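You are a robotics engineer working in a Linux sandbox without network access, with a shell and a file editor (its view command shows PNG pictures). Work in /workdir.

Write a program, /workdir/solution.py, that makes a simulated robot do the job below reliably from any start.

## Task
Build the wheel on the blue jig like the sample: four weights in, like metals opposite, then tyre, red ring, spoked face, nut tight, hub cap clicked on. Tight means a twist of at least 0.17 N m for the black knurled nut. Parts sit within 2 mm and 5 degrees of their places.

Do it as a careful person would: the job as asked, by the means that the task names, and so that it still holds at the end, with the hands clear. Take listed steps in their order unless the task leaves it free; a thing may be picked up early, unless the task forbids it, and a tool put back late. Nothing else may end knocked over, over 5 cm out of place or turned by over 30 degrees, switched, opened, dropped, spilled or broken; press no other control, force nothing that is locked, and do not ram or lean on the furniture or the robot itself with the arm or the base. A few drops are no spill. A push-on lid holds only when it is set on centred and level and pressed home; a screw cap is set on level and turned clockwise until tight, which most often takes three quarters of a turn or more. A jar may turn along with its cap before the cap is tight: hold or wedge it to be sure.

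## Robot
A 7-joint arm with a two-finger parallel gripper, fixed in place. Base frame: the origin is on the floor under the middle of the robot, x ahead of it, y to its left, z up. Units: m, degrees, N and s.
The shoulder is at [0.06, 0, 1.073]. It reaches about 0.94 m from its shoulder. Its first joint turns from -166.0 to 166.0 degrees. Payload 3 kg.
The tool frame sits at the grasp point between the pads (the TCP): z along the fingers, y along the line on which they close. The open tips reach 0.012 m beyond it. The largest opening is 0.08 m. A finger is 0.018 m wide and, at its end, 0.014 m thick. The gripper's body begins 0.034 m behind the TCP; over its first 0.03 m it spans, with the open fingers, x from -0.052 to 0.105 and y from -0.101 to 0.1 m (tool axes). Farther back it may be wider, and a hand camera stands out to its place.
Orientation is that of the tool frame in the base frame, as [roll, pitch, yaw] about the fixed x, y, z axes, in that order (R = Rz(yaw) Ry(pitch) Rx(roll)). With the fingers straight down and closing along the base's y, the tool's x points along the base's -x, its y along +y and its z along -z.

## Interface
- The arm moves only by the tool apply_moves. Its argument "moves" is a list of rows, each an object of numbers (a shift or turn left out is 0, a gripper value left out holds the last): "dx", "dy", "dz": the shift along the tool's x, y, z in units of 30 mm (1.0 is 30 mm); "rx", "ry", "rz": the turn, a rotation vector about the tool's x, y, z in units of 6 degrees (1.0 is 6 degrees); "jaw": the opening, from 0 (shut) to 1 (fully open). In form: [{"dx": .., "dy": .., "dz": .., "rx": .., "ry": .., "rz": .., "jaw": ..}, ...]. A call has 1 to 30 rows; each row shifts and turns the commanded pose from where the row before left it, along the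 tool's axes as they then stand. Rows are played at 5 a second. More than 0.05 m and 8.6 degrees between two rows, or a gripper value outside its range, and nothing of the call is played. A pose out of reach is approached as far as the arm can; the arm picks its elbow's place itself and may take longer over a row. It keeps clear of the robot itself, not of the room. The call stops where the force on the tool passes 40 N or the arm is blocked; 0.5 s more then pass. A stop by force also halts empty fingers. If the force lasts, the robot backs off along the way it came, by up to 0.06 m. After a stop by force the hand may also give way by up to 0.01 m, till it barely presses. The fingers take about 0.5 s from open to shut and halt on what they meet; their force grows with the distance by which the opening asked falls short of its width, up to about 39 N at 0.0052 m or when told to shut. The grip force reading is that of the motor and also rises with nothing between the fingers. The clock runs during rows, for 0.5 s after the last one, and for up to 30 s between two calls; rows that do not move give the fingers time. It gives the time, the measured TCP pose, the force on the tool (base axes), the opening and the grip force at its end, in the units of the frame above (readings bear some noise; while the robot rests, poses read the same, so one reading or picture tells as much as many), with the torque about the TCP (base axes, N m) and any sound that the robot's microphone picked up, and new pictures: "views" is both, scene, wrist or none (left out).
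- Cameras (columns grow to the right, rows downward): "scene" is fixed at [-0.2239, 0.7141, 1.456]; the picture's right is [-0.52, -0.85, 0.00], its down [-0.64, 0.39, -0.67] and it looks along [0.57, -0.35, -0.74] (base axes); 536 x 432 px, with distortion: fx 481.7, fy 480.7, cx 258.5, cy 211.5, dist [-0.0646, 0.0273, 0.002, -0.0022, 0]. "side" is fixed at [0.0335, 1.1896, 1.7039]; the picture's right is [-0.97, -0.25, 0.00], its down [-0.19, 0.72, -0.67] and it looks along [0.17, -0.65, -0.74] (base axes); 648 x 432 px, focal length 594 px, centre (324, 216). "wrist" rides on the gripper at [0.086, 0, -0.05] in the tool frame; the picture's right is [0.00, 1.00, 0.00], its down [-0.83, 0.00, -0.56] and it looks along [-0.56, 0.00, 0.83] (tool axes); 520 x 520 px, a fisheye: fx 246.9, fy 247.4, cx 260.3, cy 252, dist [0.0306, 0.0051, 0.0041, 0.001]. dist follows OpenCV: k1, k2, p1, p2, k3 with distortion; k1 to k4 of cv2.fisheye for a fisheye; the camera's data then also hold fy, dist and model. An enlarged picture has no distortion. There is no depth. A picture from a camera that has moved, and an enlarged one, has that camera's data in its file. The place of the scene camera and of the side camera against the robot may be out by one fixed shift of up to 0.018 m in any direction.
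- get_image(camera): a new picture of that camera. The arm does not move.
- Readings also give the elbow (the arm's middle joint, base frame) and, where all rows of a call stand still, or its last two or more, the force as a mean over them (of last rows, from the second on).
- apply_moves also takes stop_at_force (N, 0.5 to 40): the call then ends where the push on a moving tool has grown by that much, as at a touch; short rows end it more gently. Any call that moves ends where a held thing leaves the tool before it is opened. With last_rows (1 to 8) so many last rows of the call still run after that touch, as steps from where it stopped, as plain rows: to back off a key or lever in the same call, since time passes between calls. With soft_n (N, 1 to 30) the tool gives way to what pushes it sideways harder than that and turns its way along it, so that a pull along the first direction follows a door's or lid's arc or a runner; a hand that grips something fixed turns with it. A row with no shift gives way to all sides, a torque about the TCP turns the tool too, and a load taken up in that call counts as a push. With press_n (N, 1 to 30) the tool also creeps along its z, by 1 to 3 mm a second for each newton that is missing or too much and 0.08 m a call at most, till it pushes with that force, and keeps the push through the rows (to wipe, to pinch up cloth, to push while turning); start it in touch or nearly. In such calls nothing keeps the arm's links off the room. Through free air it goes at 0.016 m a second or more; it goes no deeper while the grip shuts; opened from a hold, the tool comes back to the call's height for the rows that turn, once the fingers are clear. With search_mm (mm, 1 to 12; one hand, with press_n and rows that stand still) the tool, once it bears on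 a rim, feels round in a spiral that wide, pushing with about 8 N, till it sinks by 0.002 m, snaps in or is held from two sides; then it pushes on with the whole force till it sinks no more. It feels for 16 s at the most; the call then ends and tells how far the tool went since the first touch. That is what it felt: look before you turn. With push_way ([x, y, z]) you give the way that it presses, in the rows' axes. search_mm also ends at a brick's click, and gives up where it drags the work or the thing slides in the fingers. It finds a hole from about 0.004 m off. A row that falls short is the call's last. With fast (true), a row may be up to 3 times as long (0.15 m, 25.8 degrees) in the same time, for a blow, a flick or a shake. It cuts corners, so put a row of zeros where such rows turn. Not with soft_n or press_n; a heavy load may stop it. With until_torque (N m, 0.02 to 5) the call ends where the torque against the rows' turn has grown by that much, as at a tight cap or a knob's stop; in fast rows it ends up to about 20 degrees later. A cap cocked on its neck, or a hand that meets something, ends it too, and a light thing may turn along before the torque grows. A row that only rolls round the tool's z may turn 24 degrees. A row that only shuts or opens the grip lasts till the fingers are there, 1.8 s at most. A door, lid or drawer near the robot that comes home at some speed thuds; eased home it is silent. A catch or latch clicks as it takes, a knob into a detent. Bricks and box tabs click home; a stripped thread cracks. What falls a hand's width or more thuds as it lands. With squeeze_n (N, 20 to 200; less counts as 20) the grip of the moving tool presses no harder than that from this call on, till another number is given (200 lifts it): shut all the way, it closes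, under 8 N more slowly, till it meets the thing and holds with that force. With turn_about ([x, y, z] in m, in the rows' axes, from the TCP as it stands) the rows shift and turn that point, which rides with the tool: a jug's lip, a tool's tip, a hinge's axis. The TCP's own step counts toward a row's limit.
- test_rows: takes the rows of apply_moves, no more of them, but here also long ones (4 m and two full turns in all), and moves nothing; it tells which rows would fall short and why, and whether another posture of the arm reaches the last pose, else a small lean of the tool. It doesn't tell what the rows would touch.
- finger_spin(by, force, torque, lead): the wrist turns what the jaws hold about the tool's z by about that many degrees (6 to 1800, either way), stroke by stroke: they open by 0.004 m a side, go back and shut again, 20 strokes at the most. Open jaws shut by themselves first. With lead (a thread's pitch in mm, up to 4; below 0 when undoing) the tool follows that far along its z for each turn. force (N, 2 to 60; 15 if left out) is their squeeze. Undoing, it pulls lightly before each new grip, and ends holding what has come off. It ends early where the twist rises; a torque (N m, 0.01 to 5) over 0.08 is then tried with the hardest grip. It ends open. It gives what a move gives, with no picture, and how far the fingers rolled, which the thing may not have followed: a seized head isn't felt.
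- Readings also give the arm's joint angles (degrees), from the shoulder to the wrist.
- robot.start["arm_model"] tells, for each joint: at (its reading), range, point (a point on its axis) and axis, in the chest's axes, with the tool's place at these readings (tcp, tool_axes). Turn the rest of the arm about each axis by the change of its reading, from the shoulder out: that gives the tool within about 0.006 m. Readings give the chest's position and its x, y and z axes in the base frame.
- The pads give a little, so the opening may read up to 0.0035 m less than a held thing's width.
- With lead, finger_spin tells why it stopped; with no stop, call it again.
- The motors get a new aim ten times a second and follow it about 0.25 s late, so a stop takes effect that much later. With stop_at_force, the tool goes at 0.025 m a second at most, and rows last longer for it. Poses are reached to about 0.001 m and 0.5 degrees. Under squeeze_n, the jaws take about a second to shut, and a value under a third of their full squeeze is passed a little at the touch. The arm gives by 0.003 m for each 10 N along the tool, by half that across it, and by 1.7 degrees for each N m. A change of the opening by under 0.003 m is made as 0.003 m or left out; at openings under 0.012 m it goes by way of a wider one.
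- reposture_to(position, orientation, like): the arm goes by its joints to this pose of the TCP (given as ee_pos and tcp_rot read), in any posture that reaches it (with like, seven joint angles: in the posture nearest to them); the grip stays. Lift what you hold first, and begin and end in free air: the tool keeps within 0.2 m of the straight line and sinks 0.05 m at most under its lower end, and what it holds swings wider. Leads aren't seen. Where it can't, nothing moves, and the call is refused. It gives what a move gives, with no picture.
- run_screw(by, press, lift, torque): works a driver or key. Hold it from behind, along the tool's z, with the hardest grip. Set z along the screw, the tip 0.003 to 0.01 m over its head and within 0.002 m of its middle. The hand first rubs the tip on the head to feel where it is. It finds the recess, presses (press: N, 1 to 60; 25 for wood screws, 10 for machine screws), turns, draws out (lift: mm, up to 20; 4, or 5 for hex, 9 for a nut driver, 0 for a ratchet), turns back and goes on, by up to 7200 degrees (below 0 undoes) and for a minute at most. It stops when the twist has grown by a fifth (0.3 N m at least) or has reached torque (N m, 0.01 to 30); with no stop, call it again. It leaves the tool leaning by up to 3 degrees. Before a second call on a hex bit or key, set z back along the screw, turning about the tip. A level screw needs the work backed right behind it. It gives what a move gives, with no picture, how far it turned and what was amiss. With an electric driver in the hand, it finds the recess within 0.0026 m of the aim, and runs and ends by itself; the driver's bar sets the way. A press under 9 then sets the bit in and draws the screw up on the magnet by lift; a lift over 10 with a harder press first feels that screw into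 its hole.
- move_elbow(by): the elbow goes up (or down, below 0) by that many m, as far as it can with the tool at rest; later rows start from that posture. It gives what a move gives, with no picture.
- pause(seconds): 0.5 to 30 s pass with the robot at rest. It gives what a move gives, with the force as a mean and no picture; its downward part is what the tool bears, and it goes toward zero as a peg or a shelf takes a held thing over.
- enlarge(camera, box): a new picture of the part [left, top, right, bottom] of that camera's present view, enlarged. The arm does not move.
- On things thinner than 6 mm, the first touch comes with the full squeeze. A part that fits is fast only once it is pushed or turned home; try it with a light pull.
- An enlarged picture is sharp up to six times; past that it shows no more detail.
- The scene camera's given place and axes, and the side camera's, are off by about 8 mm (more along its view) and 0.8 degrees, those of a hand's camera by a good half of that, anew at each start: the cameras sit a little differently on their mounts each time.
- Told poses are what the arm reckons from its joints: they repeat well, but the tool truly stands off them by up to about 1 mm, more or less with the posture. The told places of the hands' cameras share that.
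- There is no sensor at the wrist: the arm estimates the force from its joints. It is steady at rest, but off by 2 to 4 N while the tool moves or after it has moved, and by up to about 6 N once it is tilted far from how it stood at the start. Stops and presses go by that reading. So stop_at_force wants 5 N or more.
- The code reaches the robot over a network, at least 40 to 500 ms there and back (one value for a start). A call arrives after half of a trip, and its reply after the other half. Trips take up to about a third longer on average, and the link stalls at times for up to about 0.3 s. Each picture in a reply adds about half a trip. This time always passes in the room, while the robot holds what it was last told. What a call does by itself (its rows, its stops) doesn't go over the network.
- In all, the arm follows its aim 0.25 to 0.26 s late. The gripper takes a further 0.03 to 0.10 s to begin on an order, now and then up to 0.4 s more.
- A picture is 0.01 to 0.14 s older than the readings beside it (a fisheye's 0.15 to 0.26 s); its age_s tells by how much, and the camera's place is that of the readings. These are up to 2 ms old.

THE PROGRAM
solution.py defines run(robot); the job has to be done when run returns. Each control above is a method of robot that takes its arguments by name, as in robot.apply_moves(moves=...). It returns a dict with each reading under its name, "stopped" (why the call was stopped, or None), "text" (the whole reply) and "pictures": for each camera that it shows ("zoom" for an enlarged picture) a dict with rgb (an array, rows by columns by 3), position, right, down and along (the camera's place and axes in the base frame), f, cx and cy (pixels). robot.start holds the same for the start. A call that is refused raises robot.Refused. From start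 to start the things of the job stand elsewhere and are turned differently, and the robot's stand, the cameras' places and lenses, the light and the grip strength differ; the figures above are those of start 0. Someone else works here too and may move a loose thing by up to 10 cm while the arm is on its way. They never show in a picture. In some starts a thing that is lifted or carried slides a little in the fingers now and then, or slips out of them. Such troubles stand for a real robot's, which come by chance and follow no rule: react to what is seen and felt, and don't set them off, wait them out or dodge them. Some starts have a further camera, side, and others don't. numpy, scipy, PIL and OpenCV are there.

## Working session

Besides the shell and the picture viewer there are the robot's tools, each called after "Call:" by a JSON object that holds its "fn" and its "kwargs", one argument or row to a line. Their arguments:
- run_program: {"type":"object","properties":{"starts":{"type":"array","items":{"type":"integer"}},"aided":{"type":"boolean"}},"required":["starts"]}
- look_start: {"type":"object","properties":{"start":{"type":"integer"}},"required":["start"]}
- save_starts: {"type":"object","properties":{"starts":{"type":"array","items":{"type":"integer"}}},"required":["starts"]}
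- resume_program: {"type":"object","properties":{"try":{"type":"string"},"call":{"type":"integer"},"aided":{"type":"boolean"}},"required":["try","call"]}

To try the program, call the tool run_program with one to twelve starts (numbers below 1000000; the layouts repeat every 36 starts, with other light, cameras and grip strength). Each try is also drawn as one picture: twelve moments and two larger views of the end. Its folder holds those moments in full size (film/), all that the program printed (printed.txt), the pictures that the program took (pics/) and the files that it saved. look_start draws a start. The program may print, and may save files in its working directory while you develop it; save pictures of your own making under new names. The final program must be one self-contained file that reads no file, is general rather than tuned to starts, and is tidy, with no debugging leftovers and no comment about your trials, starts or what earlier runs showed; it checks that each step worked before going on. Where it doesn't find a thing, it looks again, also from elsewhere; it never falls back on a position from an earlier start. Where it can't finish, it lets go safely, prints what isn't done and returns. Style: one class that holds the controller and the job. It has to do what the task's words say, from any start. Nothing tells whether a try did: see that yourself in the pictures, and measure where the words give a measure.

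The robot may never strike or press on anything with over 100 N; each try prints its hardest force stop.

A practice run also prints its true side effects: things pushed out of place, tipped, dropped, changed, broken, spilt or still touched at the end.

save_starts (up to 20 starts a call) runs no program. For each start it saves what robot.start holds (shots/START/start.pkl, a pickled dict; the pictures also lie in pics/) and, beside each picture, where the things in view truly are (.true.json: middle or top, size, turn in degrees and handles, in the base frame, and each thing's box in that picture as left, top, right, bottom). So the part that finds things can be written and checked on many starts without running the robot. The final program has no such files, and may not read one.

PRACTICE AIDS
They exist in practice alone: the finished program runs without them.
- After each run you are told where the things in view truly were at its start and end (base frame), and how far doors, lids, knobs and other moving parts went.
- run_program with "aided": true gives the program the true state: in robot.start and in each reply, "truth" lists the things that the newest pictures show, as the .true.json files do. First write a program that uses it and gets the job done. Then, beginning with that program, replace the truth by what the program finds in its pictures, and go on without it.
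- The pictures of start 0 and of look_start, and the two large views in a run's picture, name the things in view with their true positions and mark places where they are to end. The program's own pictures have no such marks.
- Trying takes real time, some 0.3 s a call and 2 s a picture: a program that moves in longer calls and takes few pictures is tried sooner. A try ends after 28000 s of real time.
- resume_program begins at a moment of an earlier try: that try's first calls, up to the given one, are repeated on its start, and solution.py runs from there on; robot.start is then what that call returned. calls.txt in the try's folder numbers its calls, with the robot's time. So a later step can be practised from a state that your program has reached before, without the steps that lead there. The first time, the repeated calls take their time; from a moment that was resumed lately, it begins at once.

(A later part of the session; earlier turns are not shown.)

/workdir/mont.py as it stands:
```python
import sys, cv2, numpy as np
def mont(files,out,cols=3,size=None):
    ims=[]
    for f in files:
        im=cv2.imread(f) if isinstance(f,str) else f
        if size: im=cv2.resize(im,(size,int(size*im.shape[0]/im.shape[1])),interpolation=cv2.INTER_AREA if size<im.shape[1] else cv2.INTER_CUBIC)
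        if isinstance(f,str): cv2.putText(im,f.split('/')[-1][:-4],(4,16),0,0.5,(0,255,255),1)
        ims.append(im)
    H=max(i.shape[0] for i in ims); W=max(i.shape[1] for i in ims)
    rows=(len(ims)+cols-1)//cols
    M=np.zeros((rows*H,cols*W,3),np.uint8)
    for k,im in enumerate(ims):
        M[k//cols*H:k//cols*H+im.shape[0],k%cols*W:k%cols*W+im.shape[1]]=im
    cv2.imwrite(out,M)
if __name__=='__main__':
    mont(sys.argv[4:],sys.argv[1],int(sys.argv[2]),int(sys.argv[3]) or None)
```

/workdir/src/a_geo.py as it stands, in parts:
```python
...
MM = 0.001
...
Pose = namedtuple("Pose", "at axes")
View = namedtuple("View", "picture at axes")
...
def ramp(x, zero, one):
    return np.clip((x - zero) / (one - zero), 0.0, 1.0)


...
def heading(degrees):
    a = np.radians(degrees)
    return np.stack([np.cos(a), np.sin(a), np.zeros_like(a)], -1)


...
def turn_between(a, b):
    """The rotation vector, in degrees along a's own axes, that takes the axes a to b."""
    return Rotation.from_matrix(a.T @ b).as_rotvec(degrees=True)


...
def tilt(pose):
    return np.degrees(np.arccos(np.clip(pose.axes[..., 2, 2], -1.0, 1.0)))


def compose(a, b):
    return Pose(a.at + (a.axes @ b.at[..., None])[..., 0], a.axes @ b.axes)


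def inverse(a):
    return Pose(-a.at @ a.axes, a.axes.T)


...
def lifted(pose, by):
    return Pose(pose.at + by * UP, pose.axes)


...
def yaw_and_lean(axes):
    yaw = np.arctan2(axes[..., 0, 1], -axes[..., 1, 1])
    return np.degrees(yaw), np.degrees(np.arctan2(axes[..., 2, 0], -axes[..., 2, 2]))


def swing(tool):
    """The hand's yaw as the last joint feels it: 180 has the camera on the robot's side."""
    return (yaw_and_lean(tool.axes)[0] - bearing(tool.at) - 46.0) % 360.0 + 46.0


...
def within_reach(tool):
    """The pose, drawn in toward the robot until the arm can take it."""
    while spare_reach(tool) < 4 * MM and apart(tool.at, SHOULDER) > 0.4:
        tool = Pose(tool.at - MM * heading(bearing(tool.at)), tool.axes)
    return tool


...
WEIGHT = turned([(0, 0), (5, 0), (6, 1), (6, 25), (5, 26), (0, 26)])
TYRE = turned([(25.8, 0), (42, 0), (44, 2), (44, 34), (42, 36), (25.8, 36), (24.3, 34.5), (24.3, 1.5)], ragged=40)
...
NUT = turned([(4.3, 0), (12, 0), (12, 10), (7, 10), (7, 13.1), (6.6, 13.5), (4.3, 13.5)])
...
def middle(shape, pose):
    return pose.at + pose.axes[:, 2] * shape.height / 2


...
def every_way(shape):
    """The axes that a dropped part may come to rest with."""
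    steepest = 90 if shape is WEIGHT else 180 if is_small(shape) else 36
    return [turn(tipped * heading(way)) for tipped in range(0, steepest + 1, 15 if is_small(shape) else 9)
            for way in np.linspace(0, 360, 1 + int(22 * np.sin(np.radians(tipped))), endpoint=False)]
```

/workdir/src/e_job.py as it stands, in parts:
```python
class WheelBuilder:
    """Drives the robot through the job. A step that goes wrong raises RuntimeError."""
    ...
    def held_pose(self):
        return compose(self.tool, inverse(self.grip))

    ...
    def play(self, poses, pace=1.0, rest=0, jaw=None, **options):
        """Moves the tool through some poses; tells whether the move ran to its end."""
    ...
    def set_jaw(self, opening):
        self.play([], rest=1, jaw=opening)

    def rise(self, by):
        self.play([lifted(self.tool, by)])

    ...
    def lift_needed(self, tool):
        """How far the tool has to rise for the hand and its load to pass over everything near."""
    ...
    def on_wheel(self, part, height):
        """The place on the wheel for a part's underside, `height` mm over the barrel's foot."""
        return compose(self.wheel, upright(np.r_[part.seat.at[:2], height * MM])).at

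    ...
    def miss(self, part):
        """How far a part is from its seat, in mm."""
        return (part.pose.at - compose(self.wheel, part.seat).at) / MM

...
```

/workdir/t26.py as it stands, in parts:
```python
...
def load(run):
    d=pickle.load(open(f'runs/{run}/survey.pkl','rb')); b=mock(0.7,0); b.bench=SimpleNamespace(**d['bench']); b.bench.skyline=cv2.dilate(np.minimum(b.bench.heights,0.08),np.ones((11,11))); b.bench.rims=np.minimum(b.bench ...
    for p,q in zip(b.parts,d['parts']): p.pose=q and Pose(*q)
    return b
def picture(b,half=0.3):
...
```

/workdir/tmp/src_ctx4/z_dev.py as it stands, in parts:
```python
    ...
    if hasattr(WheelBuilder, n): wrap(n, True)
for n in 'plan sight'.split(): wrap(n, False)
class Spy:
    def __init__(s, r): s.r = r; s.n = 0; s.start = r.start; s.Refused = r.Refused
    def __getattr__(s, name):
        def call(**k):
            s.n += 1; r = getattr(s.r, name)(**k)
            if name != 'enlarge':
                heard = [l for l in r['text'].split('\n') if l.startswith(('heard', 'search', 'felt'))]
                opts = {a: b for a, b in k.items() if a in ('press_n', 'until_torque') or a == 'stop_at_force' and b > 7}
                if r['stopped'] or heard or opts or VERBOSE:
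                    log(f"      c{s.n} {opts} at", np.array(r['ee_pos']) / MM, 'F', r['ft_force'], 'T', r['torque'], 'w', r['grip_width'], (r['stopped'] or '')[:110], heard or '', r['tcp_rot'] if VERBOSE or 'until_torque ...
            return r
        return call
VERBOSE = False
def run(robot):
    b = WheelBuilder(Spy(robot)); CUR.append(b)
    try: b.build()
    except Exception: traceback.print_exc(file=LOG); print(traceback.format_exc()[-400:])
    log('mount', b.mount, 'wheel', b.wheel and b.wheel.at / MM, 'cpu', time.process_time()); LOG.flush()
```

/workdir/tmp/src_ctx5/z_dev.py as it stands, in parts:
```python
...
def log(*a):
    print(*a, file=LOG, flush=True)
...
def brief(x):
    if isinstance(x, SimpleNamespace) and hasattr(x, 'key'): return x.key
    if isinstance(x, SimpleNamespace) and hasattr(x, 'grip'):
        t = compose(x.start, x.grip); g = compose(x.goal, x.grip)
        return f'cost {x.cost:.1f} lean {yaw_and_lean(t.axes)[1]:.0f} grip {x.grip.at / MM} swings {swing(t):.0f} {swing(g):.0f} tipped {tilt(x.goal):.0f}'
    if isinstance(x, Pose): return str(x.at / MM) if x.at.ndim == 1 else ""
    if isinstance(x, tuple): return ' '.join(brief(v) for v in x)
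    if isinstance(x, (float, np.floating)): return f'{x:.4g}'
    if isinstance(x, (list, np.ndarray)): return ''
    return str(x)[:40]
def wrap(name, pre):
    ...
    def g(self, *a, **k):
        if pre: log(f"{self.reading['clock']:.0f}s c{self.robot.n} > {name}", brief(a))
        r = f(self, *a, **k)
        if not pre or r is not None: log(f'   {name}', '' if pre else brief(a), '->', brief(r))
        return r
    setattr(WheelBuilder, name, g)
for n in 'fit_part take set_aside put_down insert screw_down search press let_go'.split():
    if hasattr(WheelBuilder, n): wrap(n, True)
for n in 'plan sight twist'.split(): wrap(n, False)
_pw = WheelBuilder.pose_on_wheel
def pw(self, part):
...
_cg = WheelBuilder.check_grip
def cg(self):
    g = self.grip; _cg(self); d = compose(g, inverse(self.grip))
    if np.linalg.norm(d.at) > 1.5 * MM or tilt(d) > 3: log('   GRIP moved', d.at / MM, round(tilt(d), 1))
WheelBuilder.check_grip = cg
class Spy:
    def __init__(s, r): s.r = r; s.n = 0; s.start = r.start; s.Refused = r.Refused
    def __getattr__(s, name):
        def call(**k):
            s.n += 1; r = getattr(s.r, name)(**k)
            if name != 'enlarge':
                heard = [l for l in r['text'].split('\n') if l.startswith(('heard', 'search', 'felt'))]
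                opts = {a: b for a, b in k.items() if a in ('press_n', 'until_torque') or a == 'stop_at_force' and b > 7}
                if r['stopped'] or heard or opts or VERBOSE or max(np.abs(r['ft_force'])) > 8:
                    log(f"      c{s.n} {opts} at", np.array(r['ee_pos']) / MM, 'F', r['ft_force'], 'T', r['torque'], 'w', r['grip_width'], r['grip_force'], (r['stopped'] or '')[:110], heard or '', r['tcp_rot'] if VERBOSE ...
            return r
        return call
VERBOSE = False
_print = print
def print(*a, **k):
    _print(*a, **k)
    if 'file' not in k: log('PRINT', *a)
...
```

```bash
cd /workdir && python3 - <<'E'
p='src/z_dev.py'; s=open(p).read()
def sub(old,new):
    global s
    assert s.count(old)==1,(s.count(old),old[:70]); s=s.replace(old,new)
sub('''        t = compose(x.start, x.grip); g = compose(x.goal, x.grip)
        return f'cost {x.cost:.1f} lean {yaw_and_lean(t.axes)[1]:.0f} grip {x.grip.at / MM} swings {swing(t):.0f} {swing(g):.0f} tipped {tilt(x.goal):.0f}'
    if isinstance(x, Pose): return str(x.at / MM) if x.at.ndim == 1 else ""
''','''        a = compose(x.start, x.grip.pose); g = compose(x.goal, x.grip.pose)
        return f'cost {x.cost:.0f} w {x.grip.width:.0f} held {x.grip.held:.1f} lean {yaw_and_lean(a.axes)[1]:.0f}>{yaw_and_lean(g.axes)[1]:.0f} roll {np.degrees(a.axes[2,1]):.0f} sw {swing(a):.0f}>{swing(g):.0f} tilt {tilt(x.start):.0f}>{tilt(x.goal):.0f}'
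    if isinstance(x, Pose): return f'{x.at / MM} t{tilt(x):.0f}' if x.at.ndim == 1 else ""
''')
sub("for n in 'fit_part take set_aside put_down insert screw_down search press let_go'.split():","for n in 'fit_part set_aside put_down screw_down search press'.split():")
sub("for n in 'plan sight twist'.split(): wrap(n, False)","""for n in 'plan sight'.split(): wrap(n, False)
TW = []
_tw = WheelBuilder.twist
def tw(self, *a): r = _tw(self, *a); TW.append(round(r * 100)); return r
WheelBuilder.twist = tw
_sd = WheelBuilder.screw_down
def sd(self, *a):
    try: return _sd(self, *a)
    finally: log('twists', *TW[-15:], 'n', len(TW))
WheelBuilder.screw_down = sd
NAMES = dict(brass='brass wheel', steel='steel wheel', tyre='crawler tyre', ring='bead ring', face='spoked', nut='knurled', cap='hub cap')
def truth(self, part, near):
    ts = [t for t in self.robot.truth.values() if NAMES[part.key] in t['name']]
    if not ts: return ''
    t = min(ts, key=lambda t: np.linalg.norm(np.array(t['centre']) - near))
    return f"TRUE {(np.array(t['centre']) - self.wheel.at) / MM} t{t['tilt']} err {(near - np.array(t['centre'])) / MM}"
_cs = changed_spot
def changed_spot(b, a, foot, size):
    r = _cs(b, a, foot, size); log('   changed', (r[0] - foot) / MM, round(r[1], 2))
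    pickle.dump(([tuple(v) for v in b], [tuple(v) for v in a], foot, size), open(f'ch{len(FITS):03d}.pkl', 'wb')); return r
_fd = WheelBuilder.find
def fd(self, part):
    if part.pose: return _fd(self, part)
    try: return _fd(self, part)
    finally:
        if part.pose:
            m = middle(part.kind.shape, part.pose)
            log('FOUND', part.key, self.miss(part), f't{tilt(part.pose):.1f}', f'f{len(FITS) - 1}', truth(self, part, m))
        else: log('LOST', part.key, truth(self, part, self.wheel.at))
WheelBuilder.find = fd
_in = WheelBuilder.is_in
def ii(self, part):
    r = _in(self, part); m = (self.held_pose.at - self.on_wheel(part, part.kind.release)) / MM
    if not r or np.abs(m).max() > 1.5: log('   is_in', r, m, round(tilt(self.held_pose), 1))
    return r
WheelBuilder.is_in = ii""")
i=s.index('_pw = WheelBuilder.pose_on_wheel'); j=s.index('_ls = '); s=s[:i]+s[j:]
sub('''    g = self.grip; _cg(self); d = compose(g, inverse(self.grip))
    if np.linalg.norm(d.at) > 1.5 * MM or tilt(d) > 3: log('   GRIP moved', d.at / MM, round(tilt(d), 1))
''','''    g = self.grip; r = _cg(self); d = compose(g, inverse(self.grip))
    if np.linalg.norm(d.at) > 1.8 * MM or tilt(d) > 3 or not r: log('   GRIP moved', r, d.at / MM, round(tilt(d), 1), f'f{len(FITS) - 1}')
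    return r
''')
sub("s.r = r; s.n = 0;","s.r = r; s.n = 0; s.truth = {};")
sub('''            s.n += 1; r = getattr(s.r, name)(**k)
''','''            s.n += 1; r = INJECT(s, name, k) or getattr(s.r, name)(**k)
            if r.get('truth') and r.get('pictures'):
                seen = {t['name'] for t in r['truth']}
                s.truth = {**{a: t for a, t in s.truth.items() if t['name'] not in seen}, **{(t['name'], i): t for i, t in enumerate(r['truth'])}}
''')
sub("VERBOSE = False\n","VERBOSE = False\nINJECT = lambda *a: None\n")
open(p,'w').write(s)
E
cat > src/z_drop.py <<'E'


RNG = []; DONE = set(); P_WHEEL = 0.65
def rng():
    if not RNG: RNG.append(np.random.default_rng(int(CUR[0].lens['rgb'].sum())))
    return RNG[0]
PLAN = {}
def mode(part):
    if id(part) not in PLAN: PLAN[id(part)] = 'wheel' if rng().random() < P_WHEEL else 'carry'
    return PLAN[id(part)]
def INJECT(s, name, k):
    b = CUR[0] if CUR else None
    if not b or name != 'apply_moves' or not b.holding or id(b.holding) in DONE or mode(b.holding) != 'carry' or len(k['moves']) < 6 or 'stop_at_force' in k: return None
    rows = [dict(r) for r in k['moves']]; n = int(rng().integers(0, len(rows) - 3)); DONE.add(id(b.holding))
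    rows[n]['jaw'] = (b.held_width + 0.005) / 0.08
    r = s.r.apply_moves(moves=rows[:n + 3]); s.n += 1
    log('DROP carry', b.holding.key, (np.array(r['ee_pos']) - b.wheel.at) / MM)
    return s.r.apply_moves(moves=[{'jaw': 0}])
_lu = WheelBuilder.line_up
def lu(self, part):
    tool = _lu(self, part)
    if id(part) not in DONE and mode(part) == 'wheel':
        DONE.add(id(part)); off = rng().uniform(0, 1) ** 2 * 28 * MM * heading(rng().uniform(0, 360))
        goal = within_reach(Pose(self.tool.at + off, self.tool.axes))
        if np.linalg.norm(off) > 4 * MM: goal = lifted(goal, max(self.lift_needed(goal), 0)); self.play([lifted(self.tool, goal.at[2] - self.tool.at[2])])
        self.play([goal]); log('DROP wheel', part.key, off / MM, (self.held_pose.at - self.wheel.at) / MM)
        self.set_jaw(self.held_width + 0.005); self.rise(0.02); self.set_jaw(0)
    return tool
WheelBuilder.line_up = lu
E
cat > mk.sh <<'E'
#!/bin/sh
case "$1" in run) z="src/z_run.py";; "") z="src/z_dev.py";; *) z="src/z_dev.py src/z_$1.py";; esac
cat src/a_geo.py src/b_vis.py src/c_map.py src/d_plan.py src/e_job.py $z > solution.py
python3 -m pyflakes solution.py 2>/dev/null; python3 -c "import ast;ast.parse(open('solution.py').read())"
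E
cat > lg.sh <<'E'
#!/bin/sh
# condensed log
grep -v '^      fit' runs/$1/log.txt | sed 's/stopped in row \([0-9]*\): the force on the tool changed.*/touch/; s/  */ /g; s/\[ /[/g; s/ \]/]/g' | cut -c1-${2:-170}
E
sh mk.sh drop; python3 -c "
exec(open('solution.py').read().replace(\"open('log.txt', 'w')\",'None'))
print(len(every_way(WEIGHT)),len(every_way(NUT)),len(every_way(TYRE)))"
```

```text
99 175 35
PRINT 99 175 35
```

Call:
{"fn": "run_program", "kwargs": {
  "starts": [69,111,112],
  "aided": true
}}

```text
start 69: the program ran to its end; ended at 640 s after 426 calls; force stops 0; side effects: none; picture: runs/023_start69/film.png
truly, at the start (base frame, m): brass wheel weight middle [0.324, 0.597, 0.763], turned 53.0 degrees; brass wheel weight middle [0.323, 0.682, 0.763], turned -128.0 degrees; steel wheel weight middle [0.273, 0.664, 0.763], turned -25.0 degrees; steel wheel weight middle [0.429, 0.686, 0.763], turned -45.0 degrees; knobbly crawler tyre middle [0.438, 0.544, 0.768], turned 1.0 degrees; red bead ring middle [0.259, 0.485, 0.754], turned -112.0 degrees; spoked wheel face middle [0.266, 0.609, 0.754], turned 173.0 degrees; black knurled nut middle [0.559, 0.727, 0.757], turned -89.0 degrees; yellow hub cap middle [0.357, 0.519, 0.755], turned -81.0 degrees
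truly, at the end (base frame, m): brass wheel weight middle [0.324, 0.597, 0.763], turned 53.0 degrees; brass wheel weight middle [0.323, 0.682, 0.763], turned -128.0 degrees; steel wheel weight middle [0.273, 0.664, 0.763], turned -25.0 degrees; steel wheel weight middle [0.296, 0.7, 0.756], turned -111.0 degrees; knobbly crawler tyre middle [0.438, 0.544, 0.768], turned 1.0 degrees; red bead ring middle [0.259, 0.485, 0.754], turned -112.0 degrees; spoked wheel face middle [0.266, 0.609, 0.754], turned 173.0 degrees; black knurled nut middle [0.387, 0.66, 0.772], turned -105.0 degrees; yellow hub cap middle [0.357, 0.519, 0.755], turned -81.0 degrees; grey rim barrel middle [0.545, 0.62, 0.799], turned 0.0 degrees; wooden weight block middle [0.407, 0.658, 0.756], turned 0.0 degrees; sample sign middle [0.71, 0.575, 0.763], turned 0.0 degrees; finished sample wheel middle [0.71, 0.67, 0.788], turned 0.0 degrees; steel parts dish middle [0.43, 0.785, 0.771], turned 0.0 degrees; parts scale tare button middle [0.705, 0.784, 0.769], slid to -0.0 (shut 0.0, open 0.002); parts scale middle [0.65, 0.87, 0.759], turned 0.0 degrees
truly, parts that move: brake knob turns from -120 (shut) to 120 (open) degrees: -0 at the start, -0 to -0 on the way, -0 at the end; steering rate knob turns from -120 (shut) to 120 (open) degrees: -0 at the start, -0 to -0 on the way, -0 at the end; top amber parts case right latch turns from 0 (shut) to 90 (open) degrees: -0 at the start, -0 to -0 on the way, -0 at the end; middle amber parts case right latch turns from 0 (shut) to 90 (open) degrees: -0 at the start, -0 to -0 on the way, -0 at the end; parts scale tare button slides from 0 (shut) to 2 (open) mm: -0 at the start, -0 to -0 on the way, -0 at the end; throttle rate knob turns from -120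 (shut) to 120 (open) degrees: -0 at the start, -0 to -0 on the way, -0 at the end; steering trim knob turns from -120 (shut) to 120 (open) degrees: -0 at the start, -0 to -0 on the way, -0 at the end; throttle trim knob turns from -120 (shut) to 120 (open) degrees: -0 at the start, -0 to -0 on the way, -0 at the end
Trying again: the steel weight slipped out of the fingers
Trying again: the nut slipped out of the fingers
Trying again: the nut wasn't found
Trying again: the nut wasn't found
Trying again: the nut wasn't found
Trying again: the nut wasn't found
Giving up: the nut wasn't found
Not done: brass weight, brass weight, steel weight, steel weight, tyre, red ring, spoked face, nut, hub cap

start 111: the program ran to its end; ended at 220 s after 130 calls; force stops 0; side effects: none; picture: runs/023_start111/film.png
truly, at the start (base frame, m): brass wheel weight middle [0.213, 0.805, 0.763], turned 95.0 degrees; brass wheel weight middle [0.174, 0.676, 0.763], turned 172.0 degrees; steel wheel weight middle [0.312, 0.485, 0.763], turned 60.0 degrees; steel wheel weight middle [0.146, 0.583, 0.763], turned 63.0 degrees; knobbly crawler tyre middle [0.325, 0.584, 0.768], turned -4.0 degrees; red bead ring middle [0.218, 0.549, 0.754], turned 19.0 degrees; spoked wheel face middle [0.076, 0.602, 0.754], turned 109.0 degrees; black knurled nut middle [0.233, 0.624, 0.757], turned 157.0 degrees; yellow hub cap middle [0.61, 0.543, 0.755], turned 55.0 degrees; grey rim barrel middle [0.445, 0.67, 0.799], turned 0.0 degrees; wooden weight block middle [0.307, 0.708, 0.756], turned 0.0 degrees; sample sign middle [0.61, 0.625, 0.763], turned 0.0 degrees
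truly, at the end (base frame, m): brass wheel weight middle [0.271, 0.665, 0.756], turned -75.0 degrees; brass wheel weight middle [0.174, 0.676, 0.763], turned 172.0 degrees; steel wheel weight middle [0.312, 0.485, 0.763], turned 60.0 degrees; steel wheel weight middle [0.146, 0.583, 0.763], turned 63.0 degrees; knobbly crawler tyre middle [0.325, 0.584, 0.768], turned -4.0 degrees; red bead ring middle [0.218, 0.549, 0.754], turned 19.0 degrees; spoked wheel face middle [0.076, 0.602, 0.754], turned 109.0 degrees; black knurled nut middle [0.233, 0.624, 0.757], turned 157.0 degrees; yellow hub cap middle [0.61, 0.543, 0.755], turned 55.0 degrees; wooden weight block middle [0.307, 0.708, 0.756], turned 0.0 degrees; grey rim barrel middle [0.445, 0.67, 0.799], turned 0.0 degrees; steel parts dish middle [0.33, 0.835, 0.771], turned 0.0 degrees; fresh cell middle [0.148, 0.8, 0.759], turned 0.0 degrees; fresh cell middle [0.129, 0.8, 0.759], turned 0.0 degrees; cell tray middle [0.12, 0.8, 0.759], turned 0.0 degrees; fresh cell middle [0.11, 0.8, 0.759], turned 0.0 degrees
truly, parts that move: top amber parts case right latch turns from 0 (shut) to 90 (open) degrees: -0 at the start, -0 to -0 on the way, -0 at the end; parts scale tare button slides from 0 (shut) to 2 (open) mm: -0 at the start, -0 to -0 on the way, -0 at the end
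Trying again: the brass weight slipped out of the fingers
Trying again: the brass weight is no longer where it was
Trying again: the brass weight is no longer where it was
Trying again: the brass weight is no longer where it was
Trying again: the brass weight is no longer where it was
Giving up: the brass weight is no longer where it was
Not done: brass weight, brass weight, steel weight, steel weight, tyre, red ring, spoked face, nut, hub cap

start 112: the program ran to its end; ended at 268 s after 178 calls; force stops 0; side effects: none; picture: runs/023_start112/film.png
truly, at the start (base frame, m): brass wheel weight middle [0.075, 0.557, 0.763], turned 88.0 degrees; brass wheel weight middle [0.074, 0.677, 0.763], turned 148.0 degrees; steel wheel weight middle [0.09, 0.636, 0.763], turned -91.0 degrees; steel wheel weight middle [0.162, 0.665, 0.763], turned -160.0 degrees; knobbly crawler tyre middle [0.282, 0.552, 0.768], turned -35.0 degrees; red bead ring middle [0.111, 0.495, 0.754], turned -74.0 degrees; spoked wheel face middle [0.163, 0.608, 0.754], turned 0.0 degrees; black knurled nut middle [0.392, 0.463, 0.757], turned -76.0 degrees; yellow hub cap middle [0.393, 0.724, 0.755], turned -176.0 degrees; wooden weight block middle [0.257, 0.658, 0.756], turned 0.0 degrees; grey rim barrel middle [0.395, 0.62, 0.799], turned 0.0 degrees; fresh cell middle [0.098, 0.75, 0.759], turned 0.0 degrees; steel parts dish middle [0.28, 0.785, 0.771], turned 0.0 degrees; fresh cell middle [0.079, 0.75, 0.759], turned 0.0 degrees; cell tray middle [0.07, 0.75, 0.759], turned 0.0 degrees; fresh cell middle [0.06, 0.75, 0.759], turned 0.0 degrees
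truly, at the end (base frame, m): brass wheel weight middle [0.411, 0.62, 0.794], turned 63.0 degrees; brass wheel weight middle [0.274, 0.696, 0.756], turned 82.0 degrees; steel wheel weight middle [0.09, 0.636, 0.763], turned -91.0 degrees; steel wheel weight middle [0.162, 0.665, 0.763], turned -160.0 degrees; knobbly crawler tyre middle [0.282, 0.552, 0.768], turned -35.0 degrees; red bead ring middle [0.111, 0.495, 0.754], turned -74.0 degrees; spoked wheel face middle [0.163, 0.608, 0.754], turned 0.0 degrees; black knurled nut middle [0.392, 0.463, 0.757], turned -76.0 degrees; yellow hub cap middle [0.393, 0.724, 0.755], turned -176.0 degrees; wooden weight block middle [0.257, 0.658, 0.756], turned 0.0 degrees; steel parts dish middle [0.284, 0.785, 0.771], turned -5.0 degrees; grey rim barrel middle [0.395, 0.62, 0.799], turned 0.0 degrees; fresh cell middle [0.098, 0.75, 0.759], turned 0.0 degrees; fresh cell middle [0.079, 0.75, 0.759], turned 0.0 degrees; cell tray middle [0.07, 0.75, 0.759], turned 0.0 degrees; fresh cell middle [0.06, 0.75, 0.759], turned 0.0 degrees
truly, parts that move: brake knob turns from -120 (shut) to 120 (open) degrees: -0 at the start, -0 to -0 on the way, -0 at the end; top amber parts case right latch turns from 0 (shut) to 90 (open) degrees: -0 at the start, -0 to -0 on the way, -0 at the end; middle amber parts case right latch turns from 0 (shut) to 90 (open) degrees: -0 at the start, -0 to -0 on the way, -0 at the end; parts scale tare button slides from 0 (shut) to 2 (open) mm: -0 at the start, -0 to -0 on the way, -0 at the end
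Trying again: the brass weight slipped out of the fingers
Trying again: the brass weight slipped out of the fingers
Trying again: the hand met something beside the brass weight
Trying again: the hand met something beside the brass weight
Trying again: the hand met something beside the brass weight
Trying again: the hand met something beside the brass weight
Giving up: the hand met something beside the brass weight
Not done: brass weight, steel weight, steel weight, tyre, red ring, spoked face, nut, hub cap
```

```bash
cd /workdir; for s in 69 111 112; do echo == $s; sh lg.sh 023_start$s 150 | sed -n '/^wheel/,$p' | grep -v 'sight nut 14\|^ plan.*tilt 0>0' | head -48; done
```

```text
== 69
wheel [545.5 620.2 765.8] 0.788 0
 plan steel -> None
82s c51 > set_aside steel
 sight steel 8 -> [429.4 686.5 750.] t0 0.8096
93s c57 > put_down 
DROP carry steel [-343. 61.1 57.5]
PRINT Trying again: the steel weight slipped out of the fingers
100s c62 > search 
 sight steel 14 -> [308.6 694.7 756.] t90 0.6887
FOUND steel [-236.9 58.5 -24.8] t90.0 f16 TRUE [-249.5 79.8 -9.8] t90 err [0.5 -0.6 0.]
 plan nut -> None
110s c71 > set_aside nut
 plan nut -> cost 24 w 24 held 5.7 lean 36>36 roll -7 sw 355>304 tilt 7>0
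 sight nut 8 -> [559.6 727.1 750.] t0 0.4385
119s c77 > put_down 
DROP carry nut [-259.3 31.2 46.9]
PRINT Trying again: the nut slipped out of the fingers
126s c82 > search 
LOST nut TRUE [-158.5 39.8 6.2] t38 err [158.5 -39.8 -6.2]
PRINT Trying again: the nut wasn't found
 changed [26. -12. -10.] 0.38
230s c151 > search 
LOST nut TRUE [-158.5 39.8 6.2] t38 err [158.5 -39.8 -6.2]
PRINT Trying again: the nut wasn't found
 changed [22. -18. 4.] 0.41
334s c221 > search 
LOST nut TRUE [-158.5 39.8 6.2] t38 err [158.5 -39.8 -6.2]
PRINT Trying again: the nut wasn't found
 changed [26. -20. 10.] 0.46
441s c292 > search 
LOST nut TRUE [-158.5 39.8 6.2] t38 err [158.5 -39.8 -6.2]
PRINT Trying again: the nut wasn't found
 changed [24. -16. 4.] 0.49
545s c362 > search 
LOST nut TRUE [-158.5 39.8 6.2] t38 err [158.5 -39.8 -6.2]
PRINT Giving up: the nut wasn't found
PRINT Not done: brass weight, brass weight, steel weight, steel weight, tyre, red ring, spoked face, nut, hub cap
mount [3.2 6.7 -1.9 -0.4 -0.3 0.2] wheel [545.5 620.2 765.8] cpu 77.267749658
== 111
wheel [445.6 669.3 766.2] 0.772 0
91s c58 > fit_part brass
 sight brass 8 -> [213.7 803.8 750.] t0 0.8473
DROP carry brass [-28. -11.1 105.9]
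PRINT Trying again: the brass weight slipped out of the fingers
106s c69 > fit_part brass
 changed [-70. -10. 10.] 0.4
116s c77 > search 
 sight brass 14 -> [342.3 659.2 756.] t90 0.7875
FOUND brass [-119.3 -10.1 -25.2] t90.0 f18 TRUE [-91.6 -7.3 -10.2] t90 err [1.1 -1. 0.]
123s c81 > set_aside brass
 plan brass -> cost 209 w 12 held 17.9 lean -0>0 roll -0 sw 122>302 tilt 90>90
 sight brass 8 -> [342.2 659.4 756.] t90 0.777
132s c86 > put_down 
 c95 {} at [267.8 664.3 763.6] F [0.3, 0.2, 0.0] T [-0.33, -0.08, -0.13] w 0.0104 34.4 touch
150s c97 > set_aside brass
 plan brass -> cost 121 w 12 held 10.1 lean -31>51 roll -0 sw 122>303 tilt 90>8
 sight brass 8 -> [242.6 659.4 756.] t90 0.2585
PRINT Trying again: the brass weight is no longer where it was
157s c101 > fit_part brass
157s c101 > search 
 sight brass 14 -> [259.8 659.2 756.] t90 0.5557
FOUND brass [-201.8 -10.1 -25.2] t90.0 f26 TRUE [-174.6 -4.3 -10.2] t90 err [1.1 -1.7 0.]
165s c105 > set_aside brass
 plan brass -> cost 121 w 12 held 10.1 lean -31>51 roll -0 sw 126>303 tilt 90>8
 sight brass 8 -> [243.2 658. 756.] t90 0.2743
PRINT Trying again: the brass weight is no longer where it was
172s c108 > fit_part brass
172s c108 > search 
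 sight brass 14 -> [259.6 660.2 756.] t90 0.6353
FOUND brass [-202. -9.1 -25.2] t90.0 f30 TRUE [-174.6 -4.3 -10.2] t90 err [1.1 -1.4 0.]
180s c112 > set_aside brass
 plan brass -> cost 121 w 12 held 10.1 lean -31>51 roll -0 sw 123>303 tilt 90>8
 sight brass 8 -> [243.2 659.3 756.] t90 0.2439
PRINT Trying again: the brass weight is no longer where it was
188s c115 > fit_part brass
188s c115 > search 
 sight brass 14 -> [259.5 660.4 756.] t90 0.7929
FOUND brass [-202.1 -8.9 -25.2] t90.0 f34 TRUE [-174.6 -4.3 -10.2] t90 err [1.1 -1.3 0.]
195s c119 > set_aside brass
 plan brass -> cost 121 w 12 held 10.1 lean -31>51 roll -0 sw 122>303 tilt 90>8
 sight brass 8 -> [241.5 660.7 756.] t90 0.2244
PRINT Trying again: the brass weight is no longer where it was
203s c122 > fit_part brass
203s c122 > search 
 sight brass 14 -> [259.4 660.2 756.] t90 0.7913
FOUND brass [-202.2 -9.1 -25.2] t90.0 f38 TRUE [-174.6 -4.3 -10.2] t90 err [1. -1.5 0.]
211s c126 > set_aside brass
== 112
wheel [396.6 619.7 766.1] 0.705 0
100s c67 > fit_part brass
 sight brass 8 -> [76.9 556.9 750.] t0 0.8462
DROP carry brass [-217.2 -21.1 56.8]
PRINT Trying again: the brass weight slipped out of the fingers
114s c77 > fit_part brass
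114s c77 > search 
 sight brass 14 -> [77.3 557.1 750.] t0 0.8314
FOUND brass [-335.3 -62.6 -31.1] t0.0 f18 TRUE [-320.6 -62.7 -3.1] t0 err [1.3 0.1 0.]
 sight brass 8 -> [77.6 556.9 750.] t0 0.8461
FOUND brass [-0.4 0.3 -0.8] t1.2 f24 TRUE [14. 0.6 27.9] t0 err [1.3 -0.2 -0.7]
144s c103 > fit_part brass
 sight brass 8 -> [75.8 676.8 750.] t0 0.845
DROP carry brass [-51.8 35. 102.6]
PRINT Trying again: the brass weight slipped out of the fingers
158s c114 > fit_part brass
 changed [-70. 50. 46.] 0.21
168s c122 > search 
 sight brass 14 -> [287.5 694.2 756.] t90 0.7742
FOUND brass [-93.4 74.8 -25.1] t90.0 f29 TRUE [-123. 76.6 -10.1] t90 err [0.6 -0. 0.]
175s c126 > set_aside brass
 plan brass -> cost 158 w 12 held 10.1 lean -31>51 roll 0 sw 99>297 tilt 90>8
 sight brass 8 -> [287.9 694.1 756.] t90 0.7183
 c130 {} at [272. 696.6 806.1] F [-1.6, -4.3, 9.5] T [0.29, 0.04, 0.34] w 0.0206 0.0 
 c131 {} at [271.3 697.1 806.9] F [-1.1, -3.6, 4.7] T [0.4, 0.14, 0.24] w 0.0208 0.1 touch
 c132 {'stop_at_force': 10} at [270.8 697.4 807.1] F [-1.8, -1.8, 2.4] T [0.0, 0.02, -0.11] w 0.0208 0.1 touch
PRINT Trying again: the hand met something beside the brass weight
188s c133 > fit_part brass
188s c133 > search 
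 sight brass 14 -> [287.6 694. 756.] t90 0.779
FOUND brass [-93.3 74.6 -25.1] t90.0 f33 TRUE [-123. 76.6 -10.1] t90 err [0.7 -0.2 0.]
196s c137 > set_aside brass
 plan brass -> cost 170 w 12 held 9.1 lean 50>-32 roll 0 sw 279>299 tilt 90>8
 sight brass 8 -> [287.6 693.7 756.] t90 0.507
 c141 {} at [271.9 696.2 805.6] F [0.7, -6.8, 11.3] T [0.39, 0.1, 0.26] w 0.0202 0.1 
 c142 {} at [271.4 697.3 806.4] F [-1.5, -3.3, 5.8] T [0.32, -0.16, 0.16] w 0.0206 0.2 touch
 c143 {'stop_at_force': 10} at [271. 697.7 806.4] F [-1.5, -1.1, 3.6] T [0.16, -0.32, 0.19] w 0.0206 0.0 touch
PRINT Trying again: the hand met something beside the brass weight
209s c144 > fit_part brass
209s c144 > search 
 sight brass 14 -> [288.1 693.9 756.] t90 0.777
FOUND brass [-92.9 74.5 -25.1] t90.0 f37 TRUE [-123. 76.6 -10.1] t90 err [1.2 -0.3 0.]
214s c148 > set_aside brass
 plan brass -> cost 173 w 12 held 10.1 lean -31>51 roll 0 sw 99>297 tilt 90>8
 sight brass 8 -> [288.1 694.3 756.] t90 0.7197
 c152 {} at [272.3 696.3 805.9] F [-0.8, -4.4, 11.6] T [0.15, 0.17, 0.17] w 0.0208 0.0 
 c153 {} at [271.7 697.2 807.1] F [-1.4, -2.4, 5.9] T [0.26, -0.14, 0.25] w 0.0212 0.1 touch
 c154 {'stop_at_force': 10} at [271.3 696.9 807.1] F [-2.5, -1.3, 3.8] T [0.13, -0.03, 0.1] w 0.0212 0.1 touch
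```

```bash
cd /workdir && sh lg.sh 023_start69 150 | grep 'sight nut 14' | head -8; ls runs/023_*/ch*.pkl; cat > t29.py <<'E'
exec(open('t26.py').read().rsplit('\nif __name__')[0])
ims=[]
for f in sys.argv[1:]:
    b,a,foot,size=pickle.load(open(f,'rb')); b=[View(*v) for v in b]; a=[View(*v) for v in a]
    for u,v in zip(b,a):
        print(np.round((v.at-u.at)/MM,2), np.round(turn_between(u.axes,v.axes),2))
        old,new=(np.log(cv2.GaussianBlur(np.float32(w.picture["rgb"]),(0,0),1)+15) for w in (u,v))
        ch=np.abs(new-old-np.median(new-old,(0,1))).max(-1)
        ims+= [u.picture['rgb'][:340,90:430,::-1].copy(), v.picture['rgb'][:340,90:430,::-1].copy(), np.uint8(np.dstack([ramp(ch,0,0.3)*255]*3))[:340,90:430].copy()]
mont(ims,'tmp/m.png',6,260)
E
python3 t29.py $(ls runs/023_start69/ch*.pkl | head -1) $(ls runs/023_start111/ch*.pkl | head -1) $(ls runs/023_start112/ch*.pkl | head -1)
```

```text
 sight nut 14 -> [559.8 727. 750.] t0 0.4992
 sight nut 14 -> [389.5 658.9 756.4] t0 0.2485
 sight nut 14 -> [510.7 584.1 754.1] t0 0.111
 sight nut 14 -> [457.7 487. 753.6] t0 0.08821
 sight nut 14 -> [482.9 546.4 750.] t0 0.126
 sight nut 14 -> [391.3 658.5 754.6] t0 0.225
 sight nut 14 -> [681. 648.2 750.] t0 0.09684
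 sight nut 14 -> [671.1 661.8 754.6] t0 0.1032
runs/023_start111/ch016.pkl
runs/023_start112/ch027.pkl
runs/023_start69/ch031.pkl
runs/023_start69/ch046.pkl
runs/023_start69/ch060.pkl
runs/023_start69/ch074.pkl
[ 0.33  2.06 -2.57] [-0.36  0.19 -0.18]
[-0.1   0.91 -0.26] [-0.22  0.34 -0.05]
[-0.3  -0.7   0.89] [-0.11  0.06 -0.04]
[-0.71  0.8  -0.49] [ 0.    0.16 -0.03]
[-0.5  0.6 -1.1] [0.08 0.09 0.05]
[ 0.6  -0.59  0.7 ] [ 0.12 -0.12  0.32]
```

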